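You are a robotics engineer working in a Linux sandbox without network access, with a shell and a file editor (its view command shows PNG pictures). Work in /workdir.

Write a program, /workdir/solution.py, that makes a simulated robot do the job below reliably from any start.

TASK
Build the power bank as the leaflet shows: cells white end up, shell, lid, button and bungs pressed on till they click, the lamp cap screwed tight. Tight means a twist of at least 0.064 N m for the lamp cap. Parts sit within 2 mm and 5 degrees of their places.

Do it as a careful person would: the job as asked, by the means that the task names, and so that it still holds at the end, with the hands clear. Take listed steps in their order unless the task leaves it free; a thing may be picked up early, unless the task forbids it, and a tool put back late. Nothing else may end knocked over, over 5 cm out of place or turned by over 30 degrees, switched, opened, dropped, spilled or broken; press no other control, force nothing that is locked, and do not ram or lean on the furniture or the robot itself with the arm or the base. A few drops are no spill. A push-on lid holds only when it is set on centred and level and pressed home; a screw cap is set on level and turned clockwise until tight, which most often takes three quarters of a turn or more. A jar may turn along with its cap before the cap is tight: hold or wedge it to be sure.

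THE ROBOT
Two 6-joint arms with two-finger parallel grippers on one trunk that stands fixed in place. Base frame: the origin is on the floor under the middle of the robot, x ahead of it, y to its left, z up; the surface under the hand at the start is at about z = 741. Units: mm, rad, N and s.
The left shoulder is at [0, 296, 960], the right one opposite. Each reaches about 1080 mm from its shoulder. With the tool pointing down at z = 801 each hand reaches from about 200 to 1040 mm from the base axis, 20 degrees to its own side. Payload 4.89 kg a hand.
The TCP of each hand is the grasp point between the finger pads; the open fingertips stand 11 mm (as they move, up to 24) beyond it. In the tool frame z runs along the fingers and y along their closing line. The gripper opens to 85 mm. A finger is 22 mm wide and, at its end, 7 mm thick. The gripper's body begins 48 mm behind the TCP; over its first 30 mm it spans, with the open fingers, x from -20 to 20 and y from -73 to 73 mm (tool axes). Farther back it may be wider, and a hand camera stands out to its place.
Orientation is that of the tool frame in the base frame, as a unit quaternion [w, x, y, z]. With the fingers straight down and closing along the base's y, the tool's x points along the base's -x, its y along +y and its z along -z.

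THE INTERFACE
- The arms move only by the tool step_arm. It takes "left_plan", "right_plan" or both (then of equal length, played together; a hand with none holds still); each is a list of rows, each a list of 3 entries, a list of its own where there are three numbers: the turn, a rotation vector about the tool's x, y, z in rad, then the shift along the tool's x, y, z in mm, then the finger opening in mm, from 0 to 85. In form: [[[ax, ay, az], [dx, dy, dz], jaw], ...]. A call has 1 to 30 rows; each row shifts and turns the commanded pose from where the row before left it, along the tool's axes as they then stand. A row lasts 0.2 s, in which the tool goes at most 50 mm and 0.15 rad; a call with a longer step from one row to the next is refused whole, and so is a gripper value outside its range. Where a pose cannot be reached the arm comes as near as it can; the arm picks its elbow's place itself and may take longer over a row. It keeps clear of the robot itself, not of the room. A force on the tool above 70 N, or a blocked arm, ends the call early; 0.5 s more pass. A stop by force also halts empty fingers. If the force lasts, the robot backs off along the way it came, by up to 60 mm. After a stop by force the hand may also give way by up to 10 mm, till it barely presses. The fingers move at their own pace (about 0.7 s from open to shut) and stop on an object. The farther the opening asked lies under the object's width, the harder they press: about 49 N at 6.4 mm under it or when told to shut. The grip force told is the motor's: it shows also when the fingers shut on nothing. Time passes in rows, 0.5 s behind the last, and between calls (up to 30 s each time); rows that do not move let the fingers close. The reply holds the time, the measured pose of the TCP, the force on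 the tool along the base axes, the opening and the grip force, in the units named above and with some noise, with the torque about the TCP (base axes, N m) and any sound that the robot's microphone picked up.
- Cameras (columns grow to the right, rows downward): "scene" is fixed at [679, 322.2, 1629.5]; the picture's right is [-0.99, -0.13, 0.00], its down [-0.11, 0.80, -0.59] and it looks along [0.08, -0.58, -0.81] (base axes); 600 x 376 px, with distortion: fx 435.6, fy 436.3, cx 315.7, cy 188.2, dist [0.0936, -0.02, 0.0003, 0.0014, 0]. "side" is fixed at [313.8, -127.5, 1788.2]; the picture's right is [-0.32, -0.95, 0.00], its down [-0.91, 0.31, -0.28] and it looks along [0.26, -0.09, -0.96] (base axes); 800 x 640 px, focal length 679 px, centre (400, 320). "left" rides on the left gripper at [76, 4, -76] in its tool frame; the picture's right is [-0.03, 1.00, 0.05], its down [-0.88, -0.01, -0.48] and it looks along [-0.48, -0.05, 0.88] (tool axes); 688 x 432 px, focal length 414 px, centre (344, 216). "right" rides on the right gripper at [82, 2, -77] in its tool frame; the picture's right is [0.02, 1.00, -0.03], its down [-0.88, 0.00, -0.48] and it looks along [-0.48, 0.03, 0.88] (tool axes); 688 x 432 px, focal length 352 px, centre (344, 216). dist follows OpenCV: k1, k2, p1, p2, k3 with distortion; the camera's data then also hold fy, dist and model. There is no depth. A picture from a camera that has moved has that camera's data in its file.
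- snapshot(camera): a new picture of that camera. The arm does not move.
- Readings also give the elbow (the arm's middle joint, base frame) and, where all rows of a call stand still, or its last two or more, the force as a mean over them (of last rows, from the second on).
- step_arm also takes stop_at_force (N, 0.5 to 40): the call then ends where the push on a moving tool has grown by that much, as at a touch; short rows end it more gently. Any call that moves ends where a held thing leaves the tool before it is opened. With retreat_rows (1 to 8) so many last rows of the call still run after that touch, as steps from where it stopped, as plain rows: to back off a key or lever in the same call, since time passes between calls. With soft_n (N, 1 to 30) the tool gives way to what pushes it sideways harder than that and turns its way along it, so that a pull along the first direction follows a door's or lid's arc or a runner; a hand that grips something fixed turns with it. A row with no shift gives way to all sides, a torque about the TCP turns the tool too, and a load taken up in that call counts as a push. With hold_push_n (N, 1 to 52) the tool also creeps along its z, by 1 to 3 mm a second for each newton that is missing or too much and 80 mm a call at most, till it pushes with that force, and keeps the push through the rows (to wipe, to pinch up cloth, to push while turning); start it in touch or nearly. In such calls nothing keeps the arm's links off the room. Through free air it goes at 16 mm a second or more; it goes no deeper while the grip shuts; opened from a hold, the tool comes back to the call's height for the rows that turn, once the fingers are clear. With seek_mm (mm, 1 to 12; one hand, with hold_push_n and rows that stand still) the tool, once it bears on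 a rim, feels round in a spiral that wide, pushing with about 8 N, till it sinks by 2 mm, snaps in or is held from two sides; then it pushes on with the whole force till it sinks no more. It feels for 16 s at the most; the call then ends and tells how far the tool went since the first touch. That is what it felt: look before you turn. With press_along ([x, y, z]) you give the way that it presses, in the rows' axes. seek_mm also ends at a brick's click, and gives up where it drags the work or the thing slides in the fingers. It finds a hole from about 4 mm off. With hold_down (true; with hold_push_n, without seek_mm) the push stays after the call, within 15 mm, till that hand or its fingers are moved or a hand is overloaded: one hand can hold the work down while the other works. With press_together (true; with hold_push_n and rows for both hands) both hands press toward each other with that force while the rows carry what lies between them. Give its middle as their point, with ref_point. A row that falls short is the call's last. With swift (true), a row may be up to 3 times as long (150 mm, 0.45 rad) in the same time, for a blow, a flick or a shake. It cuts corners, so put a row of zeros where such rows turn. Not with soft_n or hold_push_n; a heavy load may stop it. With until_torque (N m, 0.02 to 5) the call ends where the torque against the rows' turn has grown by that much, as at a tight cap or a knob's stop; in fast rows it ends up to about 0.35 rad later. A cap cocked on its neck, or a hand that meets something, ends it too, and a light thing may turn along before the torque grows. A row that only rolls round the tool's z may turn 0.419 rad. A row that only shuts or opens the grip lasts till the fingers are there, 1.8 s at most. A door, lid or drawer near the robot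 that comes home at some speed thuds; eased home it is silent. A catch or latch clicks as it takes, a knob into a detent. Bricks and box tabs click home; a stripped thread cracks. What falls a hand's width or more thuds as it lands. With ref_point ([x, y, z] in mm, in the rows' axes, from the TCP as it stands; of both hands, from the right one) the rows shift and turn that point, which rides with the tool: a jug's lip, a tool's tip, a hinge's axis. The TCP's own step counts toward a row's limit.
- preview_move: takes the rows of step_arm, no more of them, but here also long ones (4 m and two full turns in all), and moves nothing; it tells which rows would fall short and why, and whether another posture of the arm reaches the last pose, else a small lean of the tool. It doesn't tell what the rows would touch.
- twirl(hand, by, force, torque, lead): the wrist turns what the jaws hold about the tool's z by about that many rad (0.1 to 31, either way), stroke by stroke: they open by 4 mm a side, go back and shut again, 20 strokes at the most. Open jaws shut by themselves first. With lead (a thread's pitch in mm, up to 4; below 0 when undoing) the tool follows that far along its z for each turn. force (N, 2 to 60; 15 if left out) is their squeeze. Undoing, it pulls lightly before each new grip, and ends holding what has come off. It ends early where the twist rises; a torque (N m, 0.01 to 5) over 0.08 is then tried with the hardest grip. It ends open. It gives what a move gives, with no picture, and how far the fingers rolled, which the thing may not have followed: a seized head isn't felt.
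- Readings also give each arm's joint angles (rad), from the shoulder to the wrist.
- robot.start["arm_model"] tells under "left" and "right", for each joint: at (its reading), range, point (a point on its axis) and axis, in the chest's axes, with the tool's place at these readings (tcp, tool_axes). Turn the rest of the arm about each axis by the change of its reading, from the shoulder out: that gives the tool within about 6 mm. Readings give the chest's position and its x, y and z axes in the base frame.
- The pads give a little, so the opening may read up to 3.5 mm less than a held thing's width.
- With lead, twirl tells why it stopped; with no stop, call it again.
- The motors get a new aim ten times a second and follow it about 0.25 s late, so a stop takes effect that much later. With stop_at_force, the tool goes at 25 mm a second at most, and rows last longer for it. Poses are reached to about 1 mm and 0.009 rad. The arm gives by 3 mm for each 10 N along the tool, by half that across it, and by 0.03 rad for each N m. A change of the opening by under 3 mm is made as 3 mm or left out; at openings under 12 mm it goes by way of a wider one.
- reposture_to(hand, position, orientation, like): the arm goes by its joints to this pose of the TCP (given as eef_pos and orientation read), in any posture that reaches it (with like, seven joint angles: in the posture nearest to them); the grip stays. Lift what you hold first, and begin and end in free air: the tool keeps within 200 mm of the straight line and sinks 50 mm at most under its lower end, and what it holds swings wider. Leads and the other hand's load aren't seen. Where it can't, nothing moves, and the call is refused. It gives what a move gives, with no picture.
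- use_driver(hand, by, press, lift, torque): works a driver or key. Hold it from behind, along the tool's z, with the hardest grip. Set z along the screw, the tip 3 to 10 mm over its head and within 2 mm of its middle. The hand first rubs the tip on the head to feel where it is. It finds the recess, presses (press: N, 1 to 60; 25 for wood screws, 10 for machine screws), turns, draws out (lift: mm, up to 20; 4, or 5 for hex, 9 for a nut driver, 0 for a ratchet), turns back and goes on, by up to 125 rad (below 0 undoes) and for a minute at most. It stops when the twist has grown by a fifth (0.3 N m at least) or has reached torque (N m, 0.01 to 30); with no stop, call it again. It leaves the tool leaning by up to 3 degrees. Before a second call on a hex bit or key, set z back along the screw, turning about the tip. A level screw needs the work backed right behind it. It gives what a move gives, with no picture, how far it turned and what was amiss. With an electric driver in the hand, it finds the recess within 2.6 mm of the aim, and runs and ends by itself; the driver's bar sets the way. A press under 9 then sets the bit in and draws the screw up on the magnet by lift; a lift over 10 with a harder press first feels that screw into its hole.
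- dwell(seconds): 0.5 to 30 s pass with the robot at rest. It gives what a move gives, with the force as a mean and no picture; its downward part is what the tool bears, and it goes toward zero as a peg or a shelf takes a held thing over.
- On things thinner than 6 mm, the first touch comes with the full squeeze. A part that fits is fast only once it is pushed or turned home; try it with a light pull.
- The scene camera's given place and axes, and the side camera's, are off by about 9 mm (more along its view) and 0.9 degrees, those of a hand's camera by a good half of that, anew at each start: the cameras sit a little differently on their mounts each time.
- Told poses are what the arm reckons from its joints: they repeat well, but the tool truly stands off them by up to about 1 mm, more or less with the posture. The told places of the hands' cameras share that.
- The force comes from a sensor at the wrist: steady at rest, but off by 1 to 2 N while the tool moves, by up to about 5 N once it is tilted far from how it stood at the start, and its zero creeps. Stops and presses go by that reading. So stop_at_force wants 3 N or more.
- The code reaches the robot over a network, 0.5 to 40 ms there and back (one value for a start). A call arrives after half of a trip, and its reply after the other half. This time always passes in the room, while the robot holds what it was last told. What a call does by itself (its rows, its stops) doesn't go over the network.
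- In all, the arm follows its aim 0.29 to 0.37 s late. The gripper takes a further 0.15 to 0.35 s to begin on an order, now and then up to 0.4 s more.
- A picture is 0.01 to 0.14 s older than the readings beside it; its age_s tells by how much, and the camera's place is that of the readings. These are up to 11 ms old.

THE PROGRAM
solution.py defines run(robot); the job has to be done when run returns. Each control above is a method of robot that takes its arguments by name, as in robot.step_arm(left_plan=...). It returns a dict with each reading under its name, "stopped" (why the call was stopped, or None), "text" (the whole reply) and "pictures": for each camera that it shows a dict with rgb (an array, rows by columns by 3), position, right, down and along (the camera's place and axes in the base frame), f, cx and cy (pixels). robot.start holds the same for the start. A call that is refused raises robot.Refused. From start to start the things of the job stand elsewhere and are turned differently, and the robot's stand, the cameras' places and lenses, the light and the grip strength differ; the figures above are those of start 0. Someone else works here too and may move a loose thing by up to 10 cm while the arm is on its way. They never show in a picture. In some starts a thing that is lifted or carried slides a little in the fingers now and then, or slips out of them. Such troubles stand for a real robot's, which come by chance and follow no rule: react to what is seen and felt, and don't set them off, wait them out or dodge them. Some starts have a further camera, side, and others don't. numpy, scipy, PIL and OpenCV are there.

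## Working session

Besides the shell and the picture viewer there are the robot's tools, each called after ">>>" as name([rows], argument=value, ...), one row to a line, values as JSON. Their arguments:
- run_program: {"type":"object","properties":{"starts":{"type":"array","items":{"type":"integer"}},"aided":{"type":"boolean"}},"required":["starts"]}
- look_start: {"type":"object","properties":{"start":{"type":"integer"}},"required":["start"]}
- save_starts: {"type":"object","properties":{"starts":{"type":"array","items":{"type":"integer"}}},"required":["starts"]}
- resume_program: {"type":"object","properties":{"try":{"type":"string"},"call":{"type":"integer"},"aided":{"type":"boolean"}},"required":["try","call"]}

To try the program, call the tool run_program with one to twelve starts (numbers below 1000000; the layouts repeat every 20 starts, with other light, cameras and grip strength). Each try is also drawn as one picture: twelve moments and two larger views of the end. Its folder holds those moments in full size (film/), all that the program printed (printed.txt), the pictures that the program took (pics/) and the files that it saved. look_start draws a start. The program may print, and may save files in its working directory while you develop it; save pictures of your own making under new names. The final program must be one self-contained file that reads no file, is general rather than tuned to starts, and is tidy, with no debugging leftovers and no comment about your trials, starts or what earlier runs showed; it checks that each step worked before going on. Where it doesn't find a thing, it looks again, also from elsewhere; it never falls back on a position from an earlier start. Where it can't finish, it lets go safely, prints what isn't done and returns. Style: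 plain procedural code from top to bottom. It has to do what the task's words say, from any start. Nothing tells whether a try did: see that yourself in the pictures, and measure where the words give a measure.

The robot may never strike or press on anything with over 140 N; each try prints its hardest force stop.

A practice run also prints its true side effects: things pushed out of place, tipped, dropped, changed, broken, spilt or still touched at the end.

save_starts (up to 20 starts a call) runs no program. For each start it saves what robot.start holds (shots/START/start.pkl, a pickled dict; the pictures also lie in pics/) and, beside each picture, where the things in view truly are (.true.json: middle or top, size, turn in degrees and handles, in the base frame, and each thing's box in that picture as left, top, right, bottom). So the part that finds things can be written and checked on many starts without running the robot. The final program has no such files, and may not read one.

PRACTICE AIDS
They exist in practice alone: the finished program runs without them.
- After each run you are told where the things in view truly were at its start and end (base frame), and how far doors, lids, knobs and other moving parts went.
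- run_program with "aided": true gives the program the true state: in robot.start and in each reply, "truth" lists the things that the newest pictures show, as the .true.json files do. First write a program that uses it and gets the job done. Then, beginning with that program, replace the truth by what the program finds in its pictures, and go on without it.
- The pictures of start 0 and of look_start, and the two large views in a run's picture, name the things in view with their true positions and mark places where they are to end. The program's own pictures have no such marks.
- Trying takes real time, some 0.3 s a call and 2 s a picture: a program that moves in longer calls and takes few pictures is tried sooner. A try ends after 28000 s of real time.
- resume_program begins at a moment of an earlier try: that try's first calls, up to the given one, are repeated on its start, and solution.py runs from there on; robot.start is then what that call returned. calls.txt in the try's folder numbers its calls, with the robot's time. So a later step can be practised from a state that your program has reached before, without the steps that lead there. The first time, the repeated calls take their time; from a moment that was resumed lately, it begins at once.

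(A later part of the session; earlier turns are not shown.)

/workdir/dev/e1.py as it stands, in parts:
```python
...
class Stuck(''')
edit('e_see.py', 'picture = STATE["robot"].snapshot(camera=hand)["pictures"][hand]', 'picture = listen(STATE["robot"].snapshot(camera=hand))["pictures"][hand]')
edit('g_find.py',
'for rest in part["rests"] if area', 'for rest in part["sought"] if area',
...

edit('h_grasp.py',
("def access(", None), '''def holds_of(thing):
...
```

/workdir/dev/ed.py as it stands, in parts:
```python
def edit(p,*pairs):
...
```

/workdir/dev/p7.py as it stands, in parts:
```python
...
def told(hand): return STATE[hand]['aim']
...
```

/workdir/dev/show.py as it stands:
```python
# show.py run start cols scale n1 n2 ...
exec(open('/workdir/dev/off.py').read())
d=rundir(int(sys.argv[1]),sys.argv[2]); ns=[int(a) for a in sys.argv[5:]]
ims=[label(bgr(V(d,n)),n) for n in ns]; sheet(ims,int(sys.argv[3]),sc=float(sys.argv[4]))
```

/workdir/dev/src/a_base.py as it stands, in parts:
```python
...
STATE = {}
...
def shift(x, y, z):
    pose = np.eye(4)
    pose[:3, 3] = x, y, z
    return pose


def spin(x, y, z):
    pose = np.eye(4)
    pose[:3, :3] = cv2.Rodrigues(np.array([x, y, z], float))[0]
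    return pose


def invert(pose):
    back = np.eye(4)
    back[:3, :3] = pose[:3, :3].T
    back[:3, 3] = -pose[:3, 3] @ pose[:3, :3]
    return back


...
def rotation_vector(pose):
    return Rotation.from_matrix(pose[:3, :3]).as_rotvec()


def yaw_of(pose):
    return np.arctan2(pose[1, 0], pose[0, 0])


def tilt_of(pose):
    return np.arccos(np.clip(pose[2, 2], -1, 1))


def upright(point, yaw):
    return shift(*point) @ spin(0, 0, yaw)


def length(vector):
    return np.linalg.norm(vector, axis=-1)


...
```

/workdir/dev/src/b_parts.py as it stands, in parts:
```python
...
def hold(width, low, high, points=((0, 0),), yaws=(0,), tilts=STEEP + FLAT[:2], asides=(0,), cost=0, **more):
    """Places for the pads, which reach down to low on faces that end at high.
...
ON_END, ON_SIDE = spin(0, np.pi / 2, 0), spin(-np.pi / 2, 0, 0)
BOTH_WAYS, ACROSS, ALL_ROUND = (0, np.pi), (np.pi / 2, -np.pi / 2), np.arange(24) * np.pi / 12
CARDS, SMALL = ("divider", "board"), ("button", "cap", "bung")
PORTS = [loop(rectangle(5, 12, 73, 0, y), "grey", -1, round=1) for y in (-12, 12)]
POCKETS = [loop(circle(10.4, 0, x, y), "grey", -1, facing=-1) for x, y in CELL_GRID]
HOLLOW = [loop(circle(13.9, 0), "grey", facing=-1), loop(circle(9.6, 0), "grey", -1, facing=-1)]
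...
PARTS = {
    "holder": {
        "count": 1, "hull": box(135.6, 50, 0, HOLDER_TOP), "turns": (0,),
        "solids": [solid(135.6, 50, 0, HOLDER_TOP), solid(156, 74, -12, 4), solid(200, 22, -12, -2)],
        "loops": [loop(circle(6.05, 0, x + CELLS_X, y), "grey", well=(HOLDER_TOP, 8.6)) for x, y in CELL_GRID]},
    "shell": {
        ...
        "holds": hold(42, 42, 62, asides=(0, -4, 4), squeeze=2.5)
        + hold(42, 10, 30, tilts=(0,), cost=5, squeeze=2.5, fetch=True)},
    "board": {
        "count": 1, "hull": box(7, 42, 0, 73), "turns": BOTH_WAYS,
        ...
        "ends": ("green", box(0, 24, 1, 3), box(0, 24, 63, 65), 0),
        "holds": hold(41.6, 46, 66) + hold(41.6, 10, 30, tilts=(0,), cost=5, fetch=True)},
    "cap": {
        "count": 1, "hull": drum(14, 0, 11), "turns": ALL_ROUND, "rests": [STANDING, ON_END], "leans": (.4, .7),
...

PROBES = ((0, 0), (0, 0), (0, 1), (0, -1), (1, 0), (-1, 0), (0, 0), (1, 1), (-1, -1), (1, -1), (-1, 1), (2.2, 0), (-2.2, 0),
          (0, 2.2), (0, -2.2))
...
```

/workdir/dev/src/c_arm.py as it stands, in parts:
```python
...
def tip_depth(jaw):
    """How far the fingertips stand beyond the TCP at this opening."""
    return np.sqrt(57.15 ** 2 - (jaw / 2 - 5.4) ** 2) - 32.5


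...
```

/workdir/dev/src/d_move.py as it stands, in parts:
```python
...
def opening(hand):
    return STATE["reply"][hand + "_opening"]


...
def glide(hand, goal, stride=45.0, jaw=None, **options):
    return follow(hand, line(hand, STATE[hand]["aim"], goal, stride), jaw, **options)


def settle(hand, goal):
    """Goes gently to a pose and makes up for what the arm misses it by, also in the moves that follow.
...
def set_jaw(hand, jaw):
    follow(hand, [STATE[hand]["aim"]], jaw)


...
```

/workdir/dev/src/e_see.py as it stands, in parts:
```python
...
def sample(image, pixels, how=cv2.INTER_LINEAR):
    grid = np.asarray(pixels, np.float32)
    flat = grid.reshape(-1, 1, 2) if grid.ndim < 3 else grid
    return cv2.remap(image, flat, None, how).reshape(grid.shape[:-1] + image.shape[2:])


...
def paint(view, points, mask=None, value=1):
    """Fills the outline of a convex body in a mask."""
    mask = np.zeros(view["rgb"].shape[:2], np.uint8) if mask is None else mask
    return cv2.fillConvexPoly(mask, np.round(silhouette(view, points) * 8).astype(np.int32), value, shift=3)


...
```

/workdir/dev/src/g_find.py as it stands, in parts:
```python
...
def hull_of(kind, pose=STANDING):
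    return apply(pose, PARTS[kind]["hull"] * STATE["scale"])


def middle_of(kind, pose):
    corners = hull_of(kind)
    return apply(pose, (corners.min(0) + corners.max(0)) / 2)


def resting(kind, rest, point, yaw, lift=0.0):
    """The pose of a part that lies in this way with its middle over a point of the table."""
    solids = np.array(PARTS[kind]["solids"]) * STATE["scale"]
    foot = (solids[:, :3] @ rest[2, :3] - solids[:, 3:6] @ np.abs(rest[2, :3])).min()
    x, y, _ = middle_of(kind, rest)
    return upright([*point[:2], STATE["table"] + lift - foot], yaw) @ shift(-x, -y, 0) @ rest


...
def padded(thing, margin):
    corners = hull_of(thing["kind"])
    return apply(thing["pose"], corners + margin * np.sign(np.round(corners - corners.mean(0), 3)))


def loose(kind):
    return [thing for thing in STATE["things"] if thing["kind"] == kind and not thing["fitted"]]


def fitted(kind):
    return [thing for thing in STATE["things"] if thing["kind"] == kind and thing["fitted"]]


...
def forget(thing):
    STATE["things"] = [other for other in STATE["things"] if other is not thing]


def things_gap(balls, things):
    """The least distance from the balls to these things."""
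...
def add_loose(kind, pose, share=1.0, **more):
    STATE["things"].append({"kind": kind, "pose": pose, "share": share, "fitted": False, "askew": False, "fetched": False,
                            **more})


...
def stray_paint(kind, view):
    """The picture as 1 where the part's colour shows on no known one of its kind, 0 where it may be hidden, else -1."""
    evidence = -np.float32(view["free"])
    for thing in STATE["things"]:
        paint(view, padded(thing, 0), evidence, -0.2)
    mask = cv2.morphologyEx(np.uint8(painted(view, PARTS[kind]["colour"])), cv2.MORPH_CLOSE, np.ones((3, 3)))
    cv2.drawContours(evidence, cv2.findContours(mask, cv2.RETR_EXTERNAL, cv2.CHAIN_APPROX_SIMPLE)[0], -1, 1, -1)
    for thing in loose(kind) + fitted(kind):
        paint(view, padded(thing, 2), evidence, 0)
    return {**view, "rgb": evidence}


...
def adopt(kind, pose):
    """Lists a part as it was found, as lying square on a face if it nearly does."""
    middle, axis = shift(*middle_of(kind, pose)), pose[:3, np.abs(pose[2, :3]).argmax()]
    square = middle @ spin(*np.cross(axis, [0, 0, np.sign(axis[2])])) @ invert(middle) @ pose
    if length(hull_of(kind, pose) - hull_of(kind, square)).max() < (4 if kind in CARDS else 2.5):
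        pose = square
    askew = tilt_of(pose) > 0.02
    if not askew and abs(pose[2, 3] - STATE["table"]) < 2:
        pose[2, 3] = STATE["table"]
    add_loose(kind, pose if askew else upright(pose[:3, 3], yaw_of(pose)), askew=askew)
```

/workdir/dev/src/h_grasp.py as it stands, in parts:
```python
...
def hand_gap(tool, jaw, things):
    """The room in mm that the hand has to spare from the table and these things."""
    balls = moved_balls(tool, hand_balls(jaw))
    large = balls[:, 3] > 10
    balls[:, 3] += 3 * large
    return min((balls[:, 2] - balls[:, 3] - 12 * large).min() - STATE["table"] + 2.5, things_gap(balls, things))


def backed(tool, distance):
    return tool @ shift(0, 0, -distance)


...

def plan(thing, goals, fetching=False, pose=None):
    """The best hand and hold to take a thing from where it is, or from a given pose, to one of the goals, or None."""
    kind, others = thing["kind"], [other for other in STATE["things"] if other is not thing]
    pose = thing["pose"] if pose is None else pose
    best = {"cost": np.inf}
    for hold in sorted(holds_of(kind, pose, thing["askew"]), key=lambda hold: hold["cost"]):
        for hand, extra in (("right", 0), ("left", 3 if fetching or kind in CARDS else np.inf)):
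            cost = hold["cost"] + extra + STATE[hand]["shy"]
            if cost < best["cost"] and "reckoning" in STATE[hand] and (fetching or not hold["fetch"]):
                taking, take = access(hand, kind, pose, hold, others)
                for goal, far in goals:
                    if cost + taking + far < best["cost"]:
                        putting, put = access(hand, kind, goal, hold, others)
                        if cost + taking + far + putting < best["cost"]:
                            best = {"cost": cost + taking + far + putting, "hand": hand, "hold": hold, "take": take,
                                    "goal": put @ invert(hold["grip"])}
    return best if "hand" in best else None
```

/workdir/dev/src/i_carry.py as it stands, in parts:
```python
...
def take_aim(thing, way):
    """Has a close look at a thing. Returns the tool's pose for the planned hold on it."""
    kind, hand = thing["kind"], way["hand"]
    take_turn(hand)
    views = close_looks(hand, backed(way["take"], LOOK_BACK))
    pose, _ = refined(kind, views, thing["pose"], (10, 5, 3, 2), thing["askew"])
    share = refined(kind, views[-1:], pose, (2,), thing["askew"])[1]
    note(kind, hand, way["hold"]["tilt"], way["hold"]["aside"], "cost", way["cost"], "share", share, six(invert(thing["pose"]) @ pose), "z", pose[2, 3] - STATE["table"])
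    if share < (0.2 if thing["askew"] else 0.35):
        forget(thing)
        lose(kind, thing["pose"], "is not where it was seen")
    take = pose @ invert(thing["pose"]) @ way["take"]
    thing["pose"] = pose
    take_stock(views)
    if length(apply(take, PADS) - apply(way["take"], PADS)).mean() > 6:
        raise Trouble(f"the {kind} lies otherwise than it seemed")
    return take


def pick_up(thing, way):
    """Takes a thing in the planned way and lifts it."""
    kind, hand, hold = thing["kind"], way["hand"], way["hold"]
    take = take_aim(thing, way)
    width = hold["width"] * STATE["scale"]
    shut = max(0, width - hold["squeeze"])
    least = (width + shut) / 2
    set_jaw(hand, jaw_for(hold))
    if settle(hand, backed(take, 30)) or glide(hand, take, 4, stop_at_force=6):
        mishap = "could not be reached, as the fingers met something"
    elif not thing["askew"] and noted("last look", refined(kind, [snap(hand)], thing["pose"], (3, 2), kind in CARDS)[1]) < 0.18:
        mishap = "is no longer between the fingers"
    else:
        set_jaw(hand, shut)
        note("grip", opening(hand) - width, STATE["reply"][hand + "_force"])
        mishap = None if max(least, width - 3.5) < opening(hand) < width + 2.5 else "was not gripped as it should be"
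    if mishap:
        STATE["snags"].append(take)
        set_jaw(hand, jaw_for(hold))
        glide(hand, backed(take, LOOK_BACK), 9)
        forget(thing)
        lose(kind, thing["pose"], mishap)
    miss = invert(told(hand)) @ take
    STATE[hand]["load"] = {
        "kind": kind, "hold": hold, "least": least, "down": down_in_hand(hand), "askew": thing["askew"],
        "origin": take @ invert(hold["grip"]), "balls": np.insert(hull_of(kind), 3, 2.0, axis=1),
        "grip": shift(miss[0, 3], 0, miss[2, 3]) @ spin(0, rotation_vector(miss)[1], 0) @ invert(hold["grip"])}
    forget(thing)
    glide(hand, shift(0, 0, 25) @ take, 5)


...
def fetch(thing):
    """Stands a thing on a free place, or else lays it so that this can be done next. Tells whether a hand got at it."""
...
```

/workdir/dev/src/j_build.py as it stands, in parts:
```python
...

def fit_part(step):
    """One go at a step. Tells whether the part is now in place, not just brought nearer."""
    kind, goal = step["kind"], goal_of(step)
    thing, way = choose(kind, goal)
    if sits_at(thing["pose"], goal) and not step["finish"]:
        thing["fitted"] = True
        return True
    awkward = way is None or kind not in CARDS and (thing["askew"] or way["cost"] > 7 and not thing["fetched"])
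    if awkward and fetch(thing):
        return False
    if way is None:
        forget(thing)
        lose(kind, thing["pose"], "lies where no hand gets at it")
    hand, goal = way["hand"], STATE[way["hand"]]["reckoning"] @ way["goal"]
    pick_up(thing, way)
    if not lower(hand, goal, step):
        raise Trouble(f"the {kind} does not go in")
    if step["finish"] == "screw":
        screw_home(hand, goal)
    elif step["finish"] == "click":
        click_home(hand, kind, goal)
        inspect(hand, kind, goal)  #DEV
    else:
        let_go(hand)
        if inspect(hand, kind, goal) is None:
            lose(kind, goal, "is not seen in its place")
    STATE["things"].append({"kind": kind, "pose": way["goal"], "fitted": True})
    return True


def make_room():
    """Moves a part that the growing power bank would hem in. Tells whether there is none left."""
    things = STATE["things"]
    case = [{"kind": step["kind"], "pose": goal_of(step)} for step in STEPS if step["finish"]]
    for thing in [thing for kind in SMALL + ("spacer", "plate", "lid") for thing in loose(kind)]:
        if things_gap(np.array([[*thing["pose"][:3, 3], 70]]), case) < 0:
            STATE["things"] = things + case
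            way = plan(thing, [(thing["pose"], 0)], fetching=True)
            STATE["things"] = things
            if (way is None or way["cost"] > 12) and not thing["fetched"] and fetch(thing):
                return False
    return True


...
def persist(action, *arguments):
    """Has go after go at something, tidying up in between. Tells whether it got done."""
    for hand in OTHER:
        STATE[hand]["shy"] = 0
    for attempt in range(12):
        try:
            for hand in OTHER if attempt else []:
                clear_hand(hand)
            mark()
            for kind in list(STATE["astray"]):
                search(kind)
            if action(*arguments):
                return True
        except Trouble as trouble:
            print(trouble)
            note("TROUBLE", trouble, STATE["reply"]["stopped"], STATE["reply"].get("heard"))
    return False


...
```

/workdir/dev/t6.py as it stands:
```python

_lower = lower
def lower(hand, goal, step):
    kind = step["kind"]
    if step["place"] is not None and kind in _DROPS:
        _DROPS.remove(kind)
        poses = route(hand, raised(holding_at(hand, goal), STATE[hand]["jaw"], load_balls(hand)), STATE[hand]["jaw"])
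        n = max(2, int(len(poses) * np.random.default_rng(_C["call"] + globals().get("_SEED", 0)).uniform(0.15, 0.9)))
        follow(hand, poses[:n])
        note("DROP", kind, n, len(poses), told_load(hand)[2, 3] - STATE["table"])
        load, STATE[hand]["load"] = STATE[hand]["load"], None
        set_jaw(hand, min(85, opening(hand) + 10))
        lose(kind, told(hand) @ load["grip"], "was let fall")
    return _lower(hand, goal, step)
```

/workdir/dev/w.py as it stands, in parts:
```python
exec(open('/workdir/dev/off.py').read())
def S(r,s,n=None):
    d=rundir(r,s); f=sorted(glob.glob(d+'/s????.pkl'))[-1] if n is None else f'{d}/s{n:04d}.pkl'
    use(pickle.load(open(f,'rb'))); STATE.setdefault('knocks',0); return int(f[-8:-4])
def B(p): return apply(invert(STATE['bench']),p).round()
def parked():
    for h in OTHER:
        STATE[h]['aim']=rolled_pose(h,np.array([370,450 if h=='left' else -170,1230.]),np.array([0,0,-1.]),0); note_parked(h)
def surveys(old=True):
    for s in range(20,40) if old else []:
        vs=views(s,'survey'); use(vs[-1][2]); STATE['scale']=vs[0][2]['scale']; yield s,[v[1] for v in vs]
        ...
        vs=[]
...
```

View /workdir/dev/v.png

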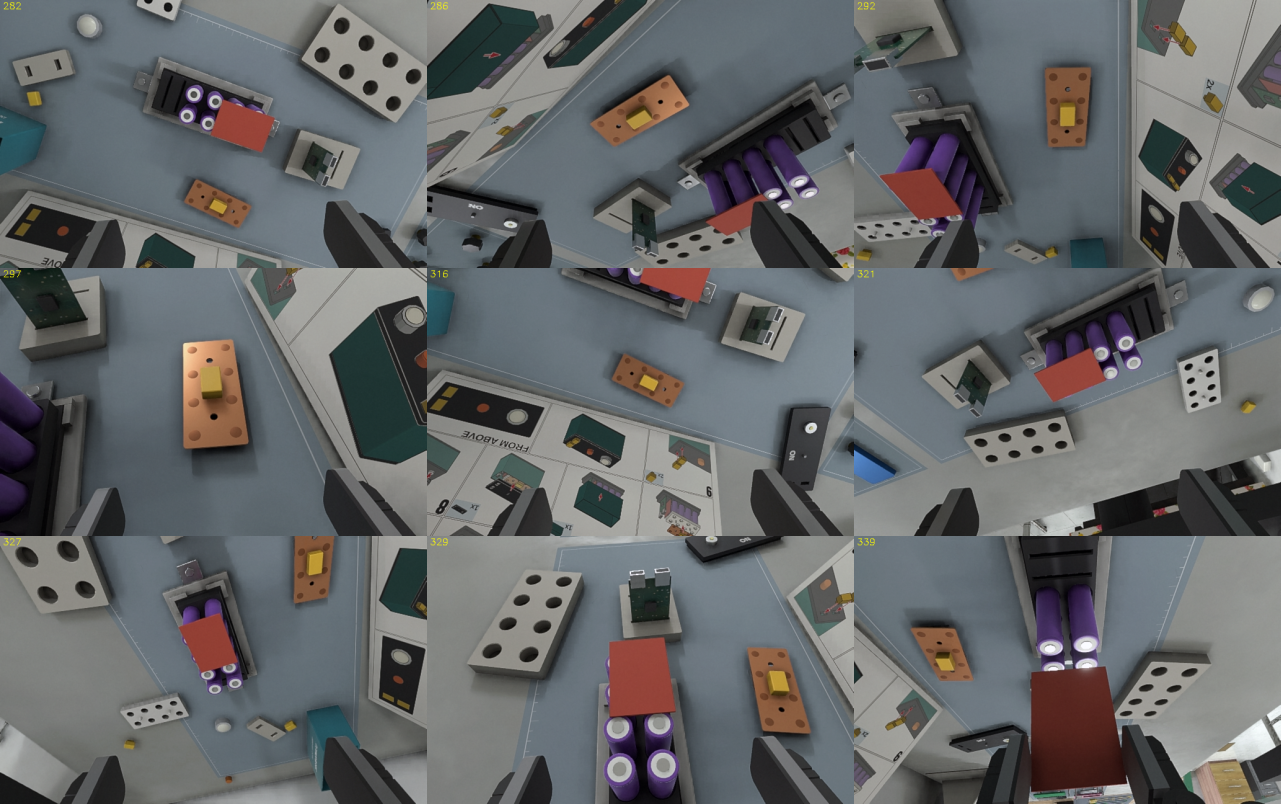

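```bash
cd /workdir/dev; python3 - <<'E'
from ed import edit
edit('e_see.py','''    return cv2.remap(image, flat, None, how).reshape(grid.shape[:-1] + image.shape[2:])
''','''    values = [cv2.remap(image, rows, None, how) for rows in np.array_split(flat, 1 + len(flat) // 30000)]
    return np.concatenate(values).reshape(grid.shape[:-1] + image.shape[2:])
''')
edit('g_find.py','''    for thing in loose(kind) + fitted(kind):
        paint(view, padded(thing, 2), evidence, 0)
''','''    for other in WARM if kind in WARM else (kind,):
        for thing in loose(other) + (fitted(other) if other in SMALL or kind not in SMALL else []):
            paint(view, padded(thing, 2), evidence, 0)
''','''shows on no known one of its kind, 0 where''','''shows on no known thing like it, 0 where''')
edit('b_parts.py','''CARDS, SMALL = ("divider", "board"), ("button", "cap", "bung")
''','''CARDS, SMALL = ("divider", "board"), ("button", "cap", "bung")
WARM = ("divider", "plate", "button", "bung")       # their colours may pass for each other
''')
E
./build.sh t6.py hook.py resume.py
```

```text
(no output)
```

>>> resume_program(try="031_start104", call=265, aided=true)

```text
start 104: the program ran to its end; ended at 1244 s after 202 calls; force stops 0; side effects: none; picture: runs/038_start104/film.png
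truly, at the start (base frame, mm): purple cell middle [702.0, 195.0, 765.0], turned 48.0 degrees; purple cell middle [816.0, 47.0, 765.0], turned 61.0 degrees; purple cell middle [553.0, 37.0, 769.0], turned 29.0 degrees; purple cell middle [748.0, 104.0, 765.0], turned -115.0 degrees; purple cell middle [543.0, -3.0, 769.0], turned 179.0 degrees; purple cell middle [584.0, -13.0, 769.0], turned -139.0 degrees; purple cell middle [585.0, -202.0, 765.0], turned 175.0 degrees; purple cell middle [748.0, -178.0, 765.0], turned -99.0 degrees; fibre divider middle [710.0, 27.0, 768.0], turned -90.0 degrees; charging board middle [710.0, -18.0, 773.0], turned -90.0 degrees; cell spacer middle [540.0, -275.0, 740.0], turned -4.0 degrees; contact plate middle [820.0, -119.0, 747.0], turned 80.0 degrees; case shell middle [800.0, -462.0, 773.0], turned -97.0 degrees; case lid middle [860.0, 145.0, 740.0], turned 17.0 degrees; lamp cap middle [632.0, -356.0, 740.0], turned -64.0 degrees; button cap middle [578.0, -551.0, 737.0], turned -121.0 degrees
truly, at the end (base frame, mm): purple cell middle [671.0, -172.0, 777.0], turned 90.0 degrees; purple cell middle [696.0, -198.0, 777.0], turned -16.0 degrees; purple cell middle [700.0, -122.0, 777.0], turned -3.0 degrees; purple cell middle [673.0, -146.0, 777.0], turned -72.0 degrees; purple cell middle [673.0, -121.0, 777.0], turned 162.0 degrees; purple cell middle [698.0, -147.0, 777.0], turned 144.0 degrees; purple cell middle [697.0, -172.0, 777.0], turned 113.0 degrees; purple cell middle [671.0, -198.0, 777.0], turned -42.0 degrees; fibre divider middle [761.0, -156.0, 733.0], turned 113.0 degrees; charging board middle [710.0, -18.0, 773.0], turned -90.0 degrees; cell spacer middle [540.0, -275.0, 740.0], turned -4.0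 degrees; contact plate middle [820.0, -119.0, 747.0], turned 80.0 degrees; case shell middle [800.0, -462.0, 773.0], turned -97.0 degrees; case lid middle [860.0, 145.0, 740.0], turned 17.0 degrees; lamp cap middle [632.0, -356.0, 740.0], turned -64.0 degrees; button cap middle [578.0, -551.0, 737.0], turned -121.0 degrees
the divider was let fall
the divider lies where no hand gets at it
the divider lies where no hand gets at it
the divider lies where no hand gets at it
the divider lies where no hand gets at it
the divider lies where no hand gets at it
the divider lies where no hand gets at it
the divider lies where no hand gets at it
the divider lies where no hand gets at it
the divider lies where no hand gets at it
the divider lies where no hand gets at it
the divider lies where no hand gets at it
left: 10
```

```bash
cd /workdir/dev; cut -c1-130 ../runs/038_start104/notes.txt | head -14; python3 show.py 38 104 3 0.62 282 286 292
```

```text
269 divider right 0 0 cost 0.97 share 0.74 [0.7 1.3 4.4 0.  0.  1.2] z 4.29
274 last look 0.69
275 grip -0.02 [1.1, -0.3, 0.0]
277 DROP divider 13 18 111.29
278 TROUBLE the divider was let fall None None
284 sighting divider 0.81 [-21.21  74.28  10.  ]
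292 examined divider 0.91 0.82 [-55.7  79.2  -0.3] 90.12
292 examined divider 0.41 0.83 [-55.6  79.2  -0.2] 90.17
294 free 48 [0.11 0.14 0.16 0.19]
294 TROUBLE the divider lies where no hand gets at it None None
300 sighting divider 0.85 [-21.72  75.93  10.  ]
309 examined divider 0.91 0.78 [-55.6  79.4  -0.3] 89.89
309 examined divider 0.42 0.79 [-55.6  79.4  -0.3] 89.88
311 free 48 [0.12 0.14 0.17 0.19]
```

View /workdir/dev/v.png

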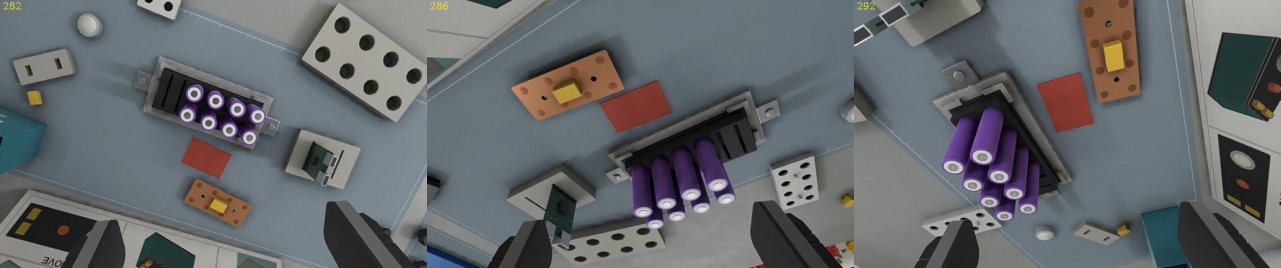

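```bash
cd /workdir/dev; python3 - <<'E'
from ed import edit
edit('b_parts.py','''        + hold(42, 10, 30, tilts=(0,), cost=5, squeeze=2.5, fetch=True)},''',
'''        + hold(42, 10, 30, tilts=(0,), cost=5, squeeze=2.5, fetch=True)
        + hold(62, -5, 5, [(0, 31)], tilts=(0,), cost=8, squeeze=2.5, fetch=True, frame=ON_SIDE)},''',
'''        "holds": hold(41.6, 46, 66) + hold(41.6, 10, 30, tilts=(0,), cost=5, fetch=True)},''',
'''        "holds": hold(41.6, 46, 66) + hold(41.6, 10, 30, tilts=(0,), cost=5, fetch=True)
        + hold(73, -5, 5, [(0, 36.5)], tilts=(0,), cost=8, fetch=True, frame=ON_SIDE)},''')
edit('g_find.py',('''    askew = tilt_of(pose) > 0.02
''','''    add_loose(kind, pose if askew'''),'''    askew = tilt_of(pose) > 0.02
    lift = (pose - resting(kind, spin(*rotation_vector(pose)), (0, 0), 0))[2, 3]
    if pose is square and lift < 2:
        pose = shift(0, 0, -lift) @ pose
''')
edit('h_grasp.py','''def plan(thing, goals, fetching=False, pose=None):''','''def plan(thing, goals, fetching=False, pose=None, among=None):''',
'''[other for other in STATE["things"] if other is not thing]''','''[other for other in among or STATE["things"] if other is not thing]''')
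edit('j_build.py','''    things = STATE["things"]
    case =''','''    case =''','''            STATE["things"] = things + case
            way = plan(thing, [(thing["pose"], 0)], fetching=True)
            STATE["things"] = things
''','''            way = plan(thing, [(thing["pose"], 0)], True, among=STATE["things"] + case)
''','''    if way is None:
        forget(thing)''','''    if way is None and make_way(thing):
        return False
    if way is None:
        forget(thing)''','''def fit_part(step):''','''def make_way(thing):
    """Moves a loose part that keeps the hands from this one. Tells whether there was such a part."""
    middle = np.array([[*middle_of(thing["kind"], thing["pose"]), 70]])
    near = [other for kind in PARTS if kind not in CARDS for other in loose(kind)
            if other is not thing and things_gap(middle, [other]) < 0]
    return any(fetch(other) for other in sorted(near, key=lambda other: things_gap(middle, [other])))


def fit_part(step):''')
edit('i_carry.py','''    if settle(hand, backed(take, 30)) or glide(hand, take, 4, stop_at_force=6):
''','''    thin = hand_gap(take, width, []) < 3
    if settle(hand, backed(take, 30)) or glide(hand, shift(0, 0, 3 * thin) @ take, 4, stop_at_force=6):
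''','''        set_jaw(hand, shut)
''','''        if thin and glide(hand, shift(0, 0, -8) @ take, 0.8, stop_at_force=4):
            glide(hand, shift(0, 0, 0.6 * (tip_depth(width) - tip_depth(opening(hand)))) @ STATE[hand]["aim"])
        set_jaw(hand, shut)
''','''    miss = invert(told(hand)) @ take
''','''    if thin:
        take[2, 3] = told(hand)[2, 3]
    miss = invert(told(hand)) @ take
''')
E
cat ed.py; tail -14 src/g_find.py; ls ../runs/038_start104/s* | head -3;  python3 mkresume.py 38 278 104 && echo "_DROPS=['board']; _STEPS=2" >> resume.py && ./build.sh t6.py hook.py resume.py
```

```text
def edit(p,*pairs):
    s=open('/workdir/dev/src/'+p).read()
    for a,b in zip(pairs[::2],pairs[1::2]):
        if isinstance(a,tuple):
            i=s.index(a[0]); j=s.index(a[1],i) if a[1] else len(s); s=s[:i]+b+s[j:]
        else:
            assert s.count(a)==1,(a,s.count(a)); s=s.replace(a,b)
    open('/workdir/dev/src/'+p,'w').write(s)

def adopt(kind, pose):
    """Lists a part as it was found, as lying square on a face if it nearly does."""
    middle, axis = shift(*middle_of(kind, pose)), pose[:3, np.abs(pose[2, :3]).argmax()]
    square = middle @ spin(*np.cross(axis, [0, 0, np.sign(axis[2])])) @ invert(middle) @ pose
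    if length(hull_of(kind, pose) - hull_of(kind, square)).max() < (4 if kind in CARDS else 2.5):
        pose = square
    askew = tilt_of(pose) > 0.02
    lift = (pose - resting(kind, spin(*rotation_vector(pose)), (0, 0), 0))[2, 3]
    if pose is square and lift < 2:
        pose = shift(0, 0, -lift) @ pose
    add_loose(kind, pose if askew else upright(pose[:3, 3], yaw_of(pose)), askew=askew)


../runs/038_start104/s0265.pkl
../runs/038_start104/s0278.pkl
../runs/038_start104/s0294.pkl
```

>>> resume_program(try="038_start104", call=278, aided=true)

```text
start 104: the program ran to its end; ended at 1635 s after 403 calls; force stops 0; side effects: none; picture: runs/039_start104/film.png
truly, at the start (base frame, mm): purple cell middle [702.0, 195.0, 765.0], turned 48.0 degrees; purple cell middle [816.0, 47.0, 765.0], turned 61.0 degrees; purple cell middle [553.0, 37.0, 769.0], turned 29.0 degrees; purple cell middle [748.0, 104.0, 765.0], turned -115.0 degrees; purple cell middle [543.0, -3.0, 769.0], turned 179.0 degrees; purple cell middle [584.0, -13.0, 769.0], turned -139.0 degrees; purple cell middle [585.0, -202.0, 765.0], turned 175.0 degrees; purple cell middle [748.0, -178.0, 765.0], turned -99.0 degrees; fibre divider middle [710.0, 27.0, 768.0], turned -90.0 degrees; charging board middle [710.0, -18.0, 773.0], turned -90.0 degrees; cell spacer middle [540.0, -275.0, 740.0], turned -4.0 degrees; contact plate middle [820.0, -119.0, 747.0], turned 80.0 degrees; case shell middle [800.0, -462.0, 773.0], turned -97.0 degrees; case lid middle [860.0, 145.0, 740.0], turned 17.0 degrees; lamp cap middle [632.0, -356.0, 740.0], turned -64.0 degrees; button cap middle [578.0, -551.0, 737.0], turned -121.0 degrees
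truly, at the end (base frame, mm): purple cell middle [671.0, -172.0, 777.0], turned 90.0 degrees; purple cell middle [697.0, -198.0, 777.0], turned -17.0 degrees; purple cell middle [700.0, -122.0, 777.0], turned -3.0 degrees; purple cell middle [673.0, -146.0, 777.0], turned -72.0 degrees; purple cell middle [673.0, -121.0, 777.0], turned 162.0 degrees; purple cell middle [698.0, -147.0, 777.0], turned 144.0 degrees; purple cell middle [697.0, -172.0, 777.0], turned 113.0 degrees; purple cell middle [671.0, -198.0, 777.0], turned -42.0 degrees; fibre divider middle [757.0, -196.0, 733.0], turned 82.0 degrees; charging board middle [710.0, -18.0, 773.0], turned -90.0 degrees; cell spacer middle [540.0, -275.0, 740.0], turned -4.0 degrees; contact plate middle [820.0, -119.0, 747.0], turned 80.0 degrees; case shell middle [800.0, -462.0, 773.0], turned -97.0 degrees; case lid middle [860.0, 145.0, 740.0], turned 17.0 degrees; lamp cap middle [632.0, -356.0, 740.0], turned -64.0 degrees; button cap middle [578.0, -551.0, 737.0], turned -121.0 degrees
the divider was not gripped as it should be
the divider was not gripped as it should be
the divider was not gripped as it should be
the divider was not gripped as it should be
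the divider was not gripped as it should be
the divider was not gripped as it should be
the divider was not gripped as it should be
the divider was not gripped as it should be
the divider was not gripped as it should be
the divider was not gripped as it should be
the divider was not gripped as it should be
the divider was not gripped as it should be
left: 10
```

```bash
cd /workdir/dev; cut -c1-130 ../runs/039_start104/notes.txt | head -70
```

```text
284 sighting divider 0.81 [-21.24  74.44  10.  ]
292 examined divider 0.91 0.8 [-55.7  79.3  -0.5] 90.04
292 examined divider 0.4 0.8 [-55.6  79.2  -0.5] 90.06
294 free 48 [0.11 0.13 0.16 0.18]
298 divider right 0 0 cost 10.11 share 1.0 [0.  0.3 0.1 0.2 0.8 3. ] z 0.93
311 grip -2.57 [-0.7, -0.1, 0.4]
313 TROUBLE the divider was not gripped as it should be None None
320 sighting divider 0.85 [-14.29  77.07  10.  ]
329 examined divider 0.92 0.82 [-48.2  79.5  -0.4] 89.64
329 examined divider 0.43 0.83 [-48.2  79.6  -0.4] 89.6
331 free 48 [0.12 0.14 0.17 0.19]
335 divider right 0.25 0 cost 12.43 share 1.0 [ 1.   0.4 -0.1 -0.  -0.5 -1.3] z -0.1
347 grip -1.77 [0.1, -0.6, -0.8]
349 TROUBLE the divider was not gripped as it should be None None
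356 sighting divider 0.85 [-7.39 75.76 10.  ]
365 examined divider 0.92 0.72 [-41.5  78.7  -0.5] 89.86
365 examined divider 0.43 0.74 [-41.5  78.7  -0.4] 89.93
368 free 48 [0.11 0.13 0.17 0.18]
372 divider right 0 0 cost 13.85 share 1.0 [-0.1  0.3  0.1  0.3  0.8  2.7] z 0.83
385 grip -1.77 [0.8, -0.1, 3.8]
387 TROUBLE the divider was not gripped as it should be None None
394 sighting divider 0.85 [-6.86 75.76 10.  ]
403 examined divider 0.91 0.79 [-40.8  78.4  -0.3] 89.71
403 examined divider 0.43 0.8 [-40.8  78.4  -0.3] 89.77
405 free 48 [0.11 0.13 0.16 0.19]
409 divider right 0.25 -3 cost 17.8 share 0.99 [ 0.5  0.8 -0.   0.1 -0.6 -1.6] z 0.37
415 grip -1.77 [0.1, 0.7, 2.7]
417 TROUBLE the divider was not gripped as it should be None None
424 sighting divider 0.85 [-5.35 75.18 10.  ]
433 examined divider 0.91 0.8 [-39.4  78.1  -0.3] 90.13
433 examined divider 0.43 0.83 [-39.4  78.1  -0.2] 90.21
435 free 48 [0.12 0.14 0.17 0.19]
439 divider right 0 -3 cost 20.35 share 1.0 [-0.1  0.2 -0.   0.3  0.6  2.6] z 0.81
447 grip -1.77 [0.1, -0.1, 3.5]
449 TROUBLE the divider was not gripped as it should be None None
456 sighting divider 0.86 [-4.7  75.29 10.  ]
465 examined divider 0.91 0.77 [-38.6  78.3  -0.4] 89.92
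465 examined divider 0.43 0.77 [-38.5  78.3  -0.3] 90.05
467 free 48 [0.11 0.13 0.16 0.18]
471 divider right 0.25 3 cost 23.66 share 1.0 [ 0.6  0.7 -0.2  0.2 -0.7 -1.6] z 0.32
479 grip -1.77 [1.5, 0.6, 3.1]
481 TROUBLE the divider was not gripped as it should be None None
488 sighting divider 0.85 [-3.56 75.02 10.  ]
497 examined divider 0.91 0.82 [-37.7  78.   -0.7] 89.2
497 examined divider 0.43 0.83 [-37.7  78.   -0.6] 89.34
499 free 48 [0.12 0.14 0.17 0.19]
503 divider right -0.2 3 cost 25.02 share 1.0 [0.3 0.2 0.2 0.2 0.4 2.7] z 1.21
513 grip -2.17 [-0.3, 0.0, 0.3]
515 TROUBLE the divider was not gripped as it should be None None
522 sighting divider 0.86 [ 9.24 74.09 10.  ]
531 examined divider 0.91 0.8 [-24.3  77.4  -0.3] 89.7
531 examined divider 0.43 0.81 [-24.3  77.4  -0.3] 89.75
534 free 48 [0.11 0.14 0.16 0.19]
538 divider right -0.45 -3 cost 14.07 share 1.0 [ 1.  -0.1 -0.5  0.1 -1.6 -0.3] z -0.12
549 grip -2.32 [1.1, 1.4, 2.3]
551 TROUBLE the divider was not gripped as it should be None None
558 sighting divider 0.86 [ 9.46 73.09 10.  ]
567 examined divider 0.91 0.83 [-24.3  76.7  -0.5] 89.74
567 examined divider 0.43 0.83 [-24.3  76.7  -0.4] 89.81
569 free 48 [0.12 0.14 0.17 0.19]
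573 divider right 0 -3 cost 21.09 share 1.0 [ 0.  -0.3 -0.1 -0.1 -0.6  2.7] z 0.92
585 grip -2.17 [0.1, -0.6, 2.1]
587 TROUBLE the divider was not gripped as it should be None None
594 sighting divider 0.85 [17.76 73.71 10.  ]
603 examined divider 0.91 0.82 [-16.2  76.6  -0.4] 89.85
603 examined divider 0.43 0.82 [-16.2  76.6  -0.4] 89.87
605 free 48 [0.11 0.13 0.16 0.18]
609 divider right 0.5 0 cost 15.23 share 1.0 [ 1.   0.1  0.4 -0.1  0.3 -1.5] z -0.09
615 grip -1.62 [1.0, 1.7, 3.5]
617 TROUBLE the divider was not gripped as it should be None None
```

```bash
cd /workdir/dev; sed -n '/^30[7-9] /p;/^31[012] /p;/^34[4-8] /p;/^38[2-6] /p;/^61[2-6] /p' ../runs/039_start104/log.txt | cut -c1-170; python3 - <<'E'
exec(open('/workdir/dev/w.py').read())
S(39,104); print(STATE['table'],STATE['scale'],[ (w,round(tip_depth(w),2)) for w in (42,51,62,64,73)])
E
python3 show.py 39 104 2 0.9 298 335
```

```text
307 step_ r  579.6 [758.1, -154.7, 781.2] F [-0.4, 0.5, 0.6] M [-0.05, -0.06, -0.01] o 73.3 0.1 
308 step_ r {'stop_at_force': 6} 581.7 [759.3, -154.6, 753.6] F [0.3, -0.6, 0.8] M [0.1, 0.03, -0.02] o 73.3 0.1 
309 step_ r {'stop_at_force': 4} 584.1 [759.9, -154.6, 748.8] F [-0.4, -1.5, 1.8] M [0.25, -0.11, 0.0] o 73.3 0.1 stopped in row 10 (right hand): the force on the tool ch
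310 step_ r  585.0 [759.7, -154.4, 750.3] F [-0.5, -0.2, 0.5] M [0.04, -0.07, 0.0] o 73.3 0.1 
311 step_ r  586.9 [760.4, -153.9, 753.9] F [-0.7, -0.1, 0.4] M [0.02, -0.12, -0.01] o 60.8 0.1 stopped in row 1 (right hand): the held thing left the tool; the commanded
312 step_ r  588.4 [760.4, -153.8, 754.2] F [-0.8, -0.2, 0.1] M [0.02, -0.12, 0.0] o 72.9 0.1 
344 step_ r {'stop_at_force': 6} 678.9 [759.9, -162.3, 754.6] F [0.8, -0.5, 0.1] M [0.06, 0.11, 0.01] o 72.9 0.0 
345 step_ r {'stop_at_force': 4} 681.3 [759.7, -162.4, 750.5] F [0.0, 0.1, -0.1] M [-0.01, 0.03, 0.05] o 72.9 0.3 stopped in row 10 (right hand): the force on the tool ch
346 step_ r  682.2 [759.8, -162.4, 751.8] F [0.2, 0.1, -0.4] M [-0.02, 0.06, 0.04] o 72.9 0.0 
347 step_ r  684.1 [760.1, -161.5, 755.1] F [0.1, -0.6, -0.8] M [0.1, 0.05, -0.02] o 61.6 0.0 stopped in row 1 (right hand): the held thing left the tool; the commanded p
348 step_ r  685.4 [760.9, -161.9, 755.9] F [0.0, -0.2, -1.1] M [0.04, 0.05, 0.01] o 72.5 0.1 
382 step_ r {'stop_at_force': 6} 779.6 [758.6, -169.8, 753.5] F [0.3, -0.6, 0.5] M [0.09, 0.03, 0.01] o 72.5 0.0 
383 step_ r {'stop_at_force': 4} 782.3 [758.6, -169.3, 749.3] F [0.3, -1.7, 2.0] M [0.2, 0.08, 0.0] o 72.5 0.0 stopped in row 11 (right hand): the force on the tool chang
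384 step_ r  783.2 [758.6, -169.3, 750.3] F [0.7, -1.0, 0.0] M [0.16, 0.11, -0.01] o 72.5 0.1 
385 step_ r  784.5 [758.8, -168.8, 752.0] F [0.8, -0.1, 3.8] M [0.22, 0.19, 0.0] o 61.6 1.4 
386 step_ r  785.8 [759.1, -169.1, 750.7] F [0.3, -1.2, 0.5] M [0.19, 0.05, 0.01] o 72.5 0.1 
612 step_ r {'stop_at_force': 6} 1436.4 [755.4, -219.4, 758.9] F [1.5, 1.0, 1.4] M [-0.22, -0.01, 0.02] o 51.9 0.2 
613 step_ r {'stop_at_force': 4} 1438.3 [755.3, -219.1, 756.5] F [1.4, 2.4, 1.6] M [-0.32, 0.03, 0.08] o 51.9 0.0 stopped in row 7 (right hand): the force on the tool cha
614 step_ r  1439.2 [755.2, -218.8, 757.3] F [2.1, 0.9, 0.1] M [-0.27, 0.02, 0.05] o 51.9 0.0 
615 step_ r  1440.7 [755.3, -218.6, 757.8] F [1.0, 1.7, 3.5] M [-0.27, 0.1, 0.05] o 41.3 3.0 
616 step_ r  1442.0 [755.3, -218.9, 756.8] F [2.0, 2.5, 0.0] M [-0.37, 0.06, 0.04] o 51.5 0.0 
733.206803092324 1.022017011781039 [(42, np.float64(22.48)), (51, np.float64(21.0)), (62, np.float64(18.6)), (64, np.float64(18.08)), (73, np.float64(15.45))]
```

View /workdir/dev/v.png

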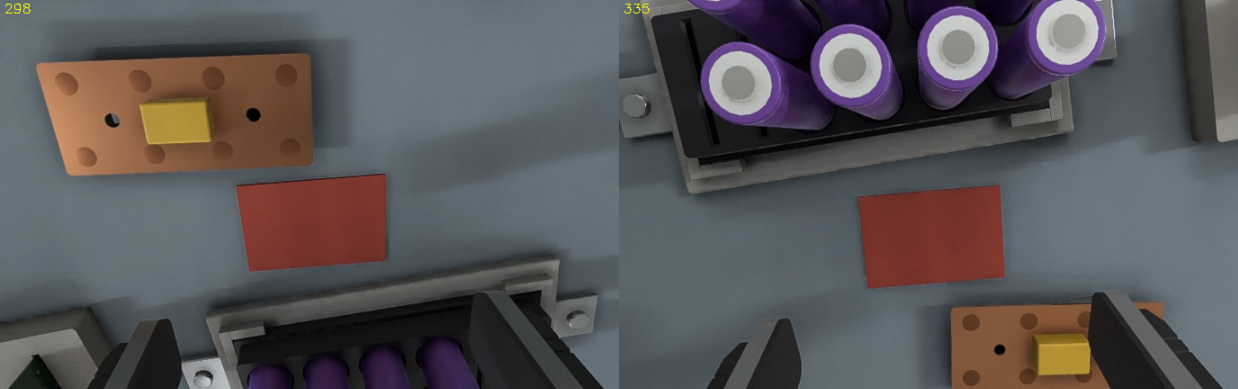

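```bash
cd /workdir/dev; python3 - <<'E'
from ed import edit
edit('g_find.py',('''def adopt(kind, pose):''',None),'''def squared(kind, pose):
    """The pose as lying square on a face, and on the table, if it nearly does."""
    middle, axis = shift(*middle_of(kind, pose)), pose[:3, np.abs(pose[2, :3]).argmax()]
    square = middle @ spin(*np.cross(axis, [0, 0, np.sign(axis[2])])) @ invert(middle) @ pose
    if length(hull_of(kind, pose) - hull_of(kind, square)).max() > (4 if kind in CARDS else 2.5):
        return pose
    lift = (square - resting(kind, spin(*rotation_vector(square)), (0, 0), 0))[2, 3]
    return shift(0, 0, -lift if lift < 2 else 0) @ square


def adopt(kind, pose):
    """Lists a part as it was found."""
    pose = squared(kind, pose)
    askew = tilt_of(pose) > 0.02
    add_loose(kind, pose if askew else upright(pose[:3, 3], yaw_of(pose)), askew=askew)


''')
edit('i_carry.py','''    take = pose @ invert(thing["pose"]) @ way["take"]
''','''    pose = squared(kind, pose) if thing["askew"] else pose
    take = pose @ invert(thing["pose"]) @ way["take"]
''','''        if thin and glide(hand, shift(0, 0, -8) @ take, 0.8, stop_at_force=4):
            glide(hand, shift(0, 0, 0.6 * (tip_depth(width) - tip_depth(opening(hand)))) @ STATE[hand]["aim"])
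''','''        if thin:
            glide(hand, shift(0, 0, -8) @ take, 0.8, stop_at_force=4)
''')
E
ls ../runs/039_start104/s* | xargs -n1 basename | tr '\n' ' ';  python3 mkresume.py 38 278 104 && echo "_DROPS=['board']; _STEPS=2" >> resume.py && sed -i 's/for attempt in range(12)/for attempt in range(GOES)/' src/j_build.py && sed -i 's/^PROBES = /GOES = 12               # how often a step is tried\nPROBES = /' src/b_parts.py && echo "GOES=5" >> resume.py && ./build.sh t6.py hook.py resume.py
```

```text
s0278.pkl s0314.pkl s0350.pkl s0388.pkl s0418.pkl s0450.pkl s0482.pkl s0516.pkl s0552.pkl s0588.pkl s0618.pkl s0647.pkl solution.py 
```

>>> resume_program(try="038_start104", call=278, aided=true)

```text
start 104: the program ran to its end; ended at 973 s after 163 calls; force stops 0; side effects: none; picture: runs/040_start104/film.png
truly, at the start (base frame, mm): purple cell middle [702.0, 195.0, 765.0], turned 48.0 degrees; purple cell middle [816.0, 47.0, 765.0], turned 61.0 degrees; purple cell middle [553.0, 37.0, 769.0], turned 29.0 degrees; purple cell middle [748.0, 104.0, 765.0], turned -115.0 degrees; purple cell middle [543.0, -3.0, 769.0], turned 179.0 degrees; purple cell middle [584.0, -13.0, 769.0], turned -139.0 degrees; purple cell middle [585.0, -202.0, 765.0], turned 175.0 degrees; purple cell middle [748.0, -178.0, 765.0], turned -99.0 degrees; fibre divider middle [710.0, 27.0, 768.0], turned -90.0 degrees; charging board middle [710.0, -18.0, 773.0], turned -90.0 degrees; cell spacer middle [540.0, -275.0, 740.0], turned -4.0 degrees; contact plate middle [820.0, -119.0, 747.0], turned 80.0 degrees; case shell middle [800.0, -462.0, 773.0], turned -97.0 degrees; case lid middle [860.0, 145.0, 740.0], turned 17.0 degrees; lamp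 cap middle [632.0, -356.0, 740.0], turned -64.0 degrees; button cap middle [578.0, -551.0, 737.0], turned -121.0 degrees
truly, at the end (base frame, mm): purple cell middle [671.0, -172.0, 777.0], turned 90.0 degrees; purple cell middle [696.0, -198.0, 777.0], turned -16.0 degrees; purple cell middle [700.0, -122.0, 777.0], turned -3.0 degrees; purple cell middle [673.0, -146.0, 777.0], turned -72.0 degrees; purple cell middle [673.0, -121.0, 777.0], turned 162.0 degrees; purple cell middle [698.0, -147.0, 777.0], turned 144.0 degrees; purple cell middle [697.0, -172.0, 777.0], turned 113.0 degrees; purple cell middle [670.0, -198.0, 777.0], turned -41.0 degrees; fibre divider middle [463.0, -108.0, 733.0], turned 28.0 degrees; charging board middle [710.0, -18.0, 773.0], turned -90.0 degrees; cell spacer middle [540.0, -275.0, 740.0], turned -4.0 degrees; contact plate middle [820.0, -119.0, 747.0], turned 80.0 degrees; case shell middle [800.0, -462.0, 773.0], turned -97.0 degrees; case lid middle [860.0, 145.0, 740.0], turned 17.0 degrees; lamp cap middle [632.0, -356.0, 740.0], turned -64.0 degrees; button cap middle [578.0, -551.0, 737.0], turned -121.0 degrees
the divider slipped out of the fingers
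the divider was not gripped as it should be
the divider slipped out of the fingers
the divider was not gripped as it should be
left: 10
```

```bash
cd /workdir/dev; cut -c1-130 ../runs/040_start104/notes.txt | grep -v -E "sighting|free| examined [a-z]* 0\.[1-4]" | head -70
```

```text
292 examined divider 0.91 0.84 [-55.6  79.3  -0.5] 89.59
298 divider right 0 0 cost 10.11 share 1.0 [ 0.4 -0.3 -0.2 -0.2 -0.5  2.5] z 0.47
310 grip -0.57 [-1.2, -0.6, 6.8]
311 TROUBLE the divider slipped out of the fingers stopped in row 2 (right hand): the held thing left the tool; the commanded pose
328 examined divider 0.91 0.78 [-49.9  77.8  -0.6] 89.46
334 divider right 0 0 cost 10.12 share 1.0 [ 0.4 -0.3  0.1 -0.2 -0.8  2.6] z 0.48
343 grip -1.77 [0.7, 0.3, 1.5]
345 TROUBLE the divider was not gripped as it should be None None
361 examined divider 0.91 0.83 [-37.1  75.7  -0.7] 89.42
367 divider right 0.25 0 cost 12.32 share 0.98 [-0.4 -0.7  0.  -0.1  0.7 -1.9] z 0.49
373 grip -0.57 [-1.7, -0.7, 6.9]
375 TROUBLE the divider slipped out of the fingers stopped in row 10 (right hand): the held thing left the tool; the commanded pos
390 examined divider 0.94 0.82 [-30.9  14.1  78.8] 90.09
396 divider right -0.2 0 cost 9.28 share 0.99 [ 0.2  0.2 -0.2  0.1 -1.3 -1.1] z 78.54
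400 grip -0.42 [0.1, 0.5, 3.7]
403 in hand 0.94 1.0 [ 0.  -0.1 -0.7  1. ] 
407 down 0 0 -0.04 None
425 examined divider 0.93 0.83 [ -78.4 -197.9   -0.3] 90.23
431 divider right 0 0 cost 1.58 share 1.0 [ 1.2  0.1 -0.2  0.1 -1.8 -1.6] z -0.23
437 grip -1.92 [0.7, -0.7, 0.6]
439 TROUBLE the divider was not gripped as it should be None None
```

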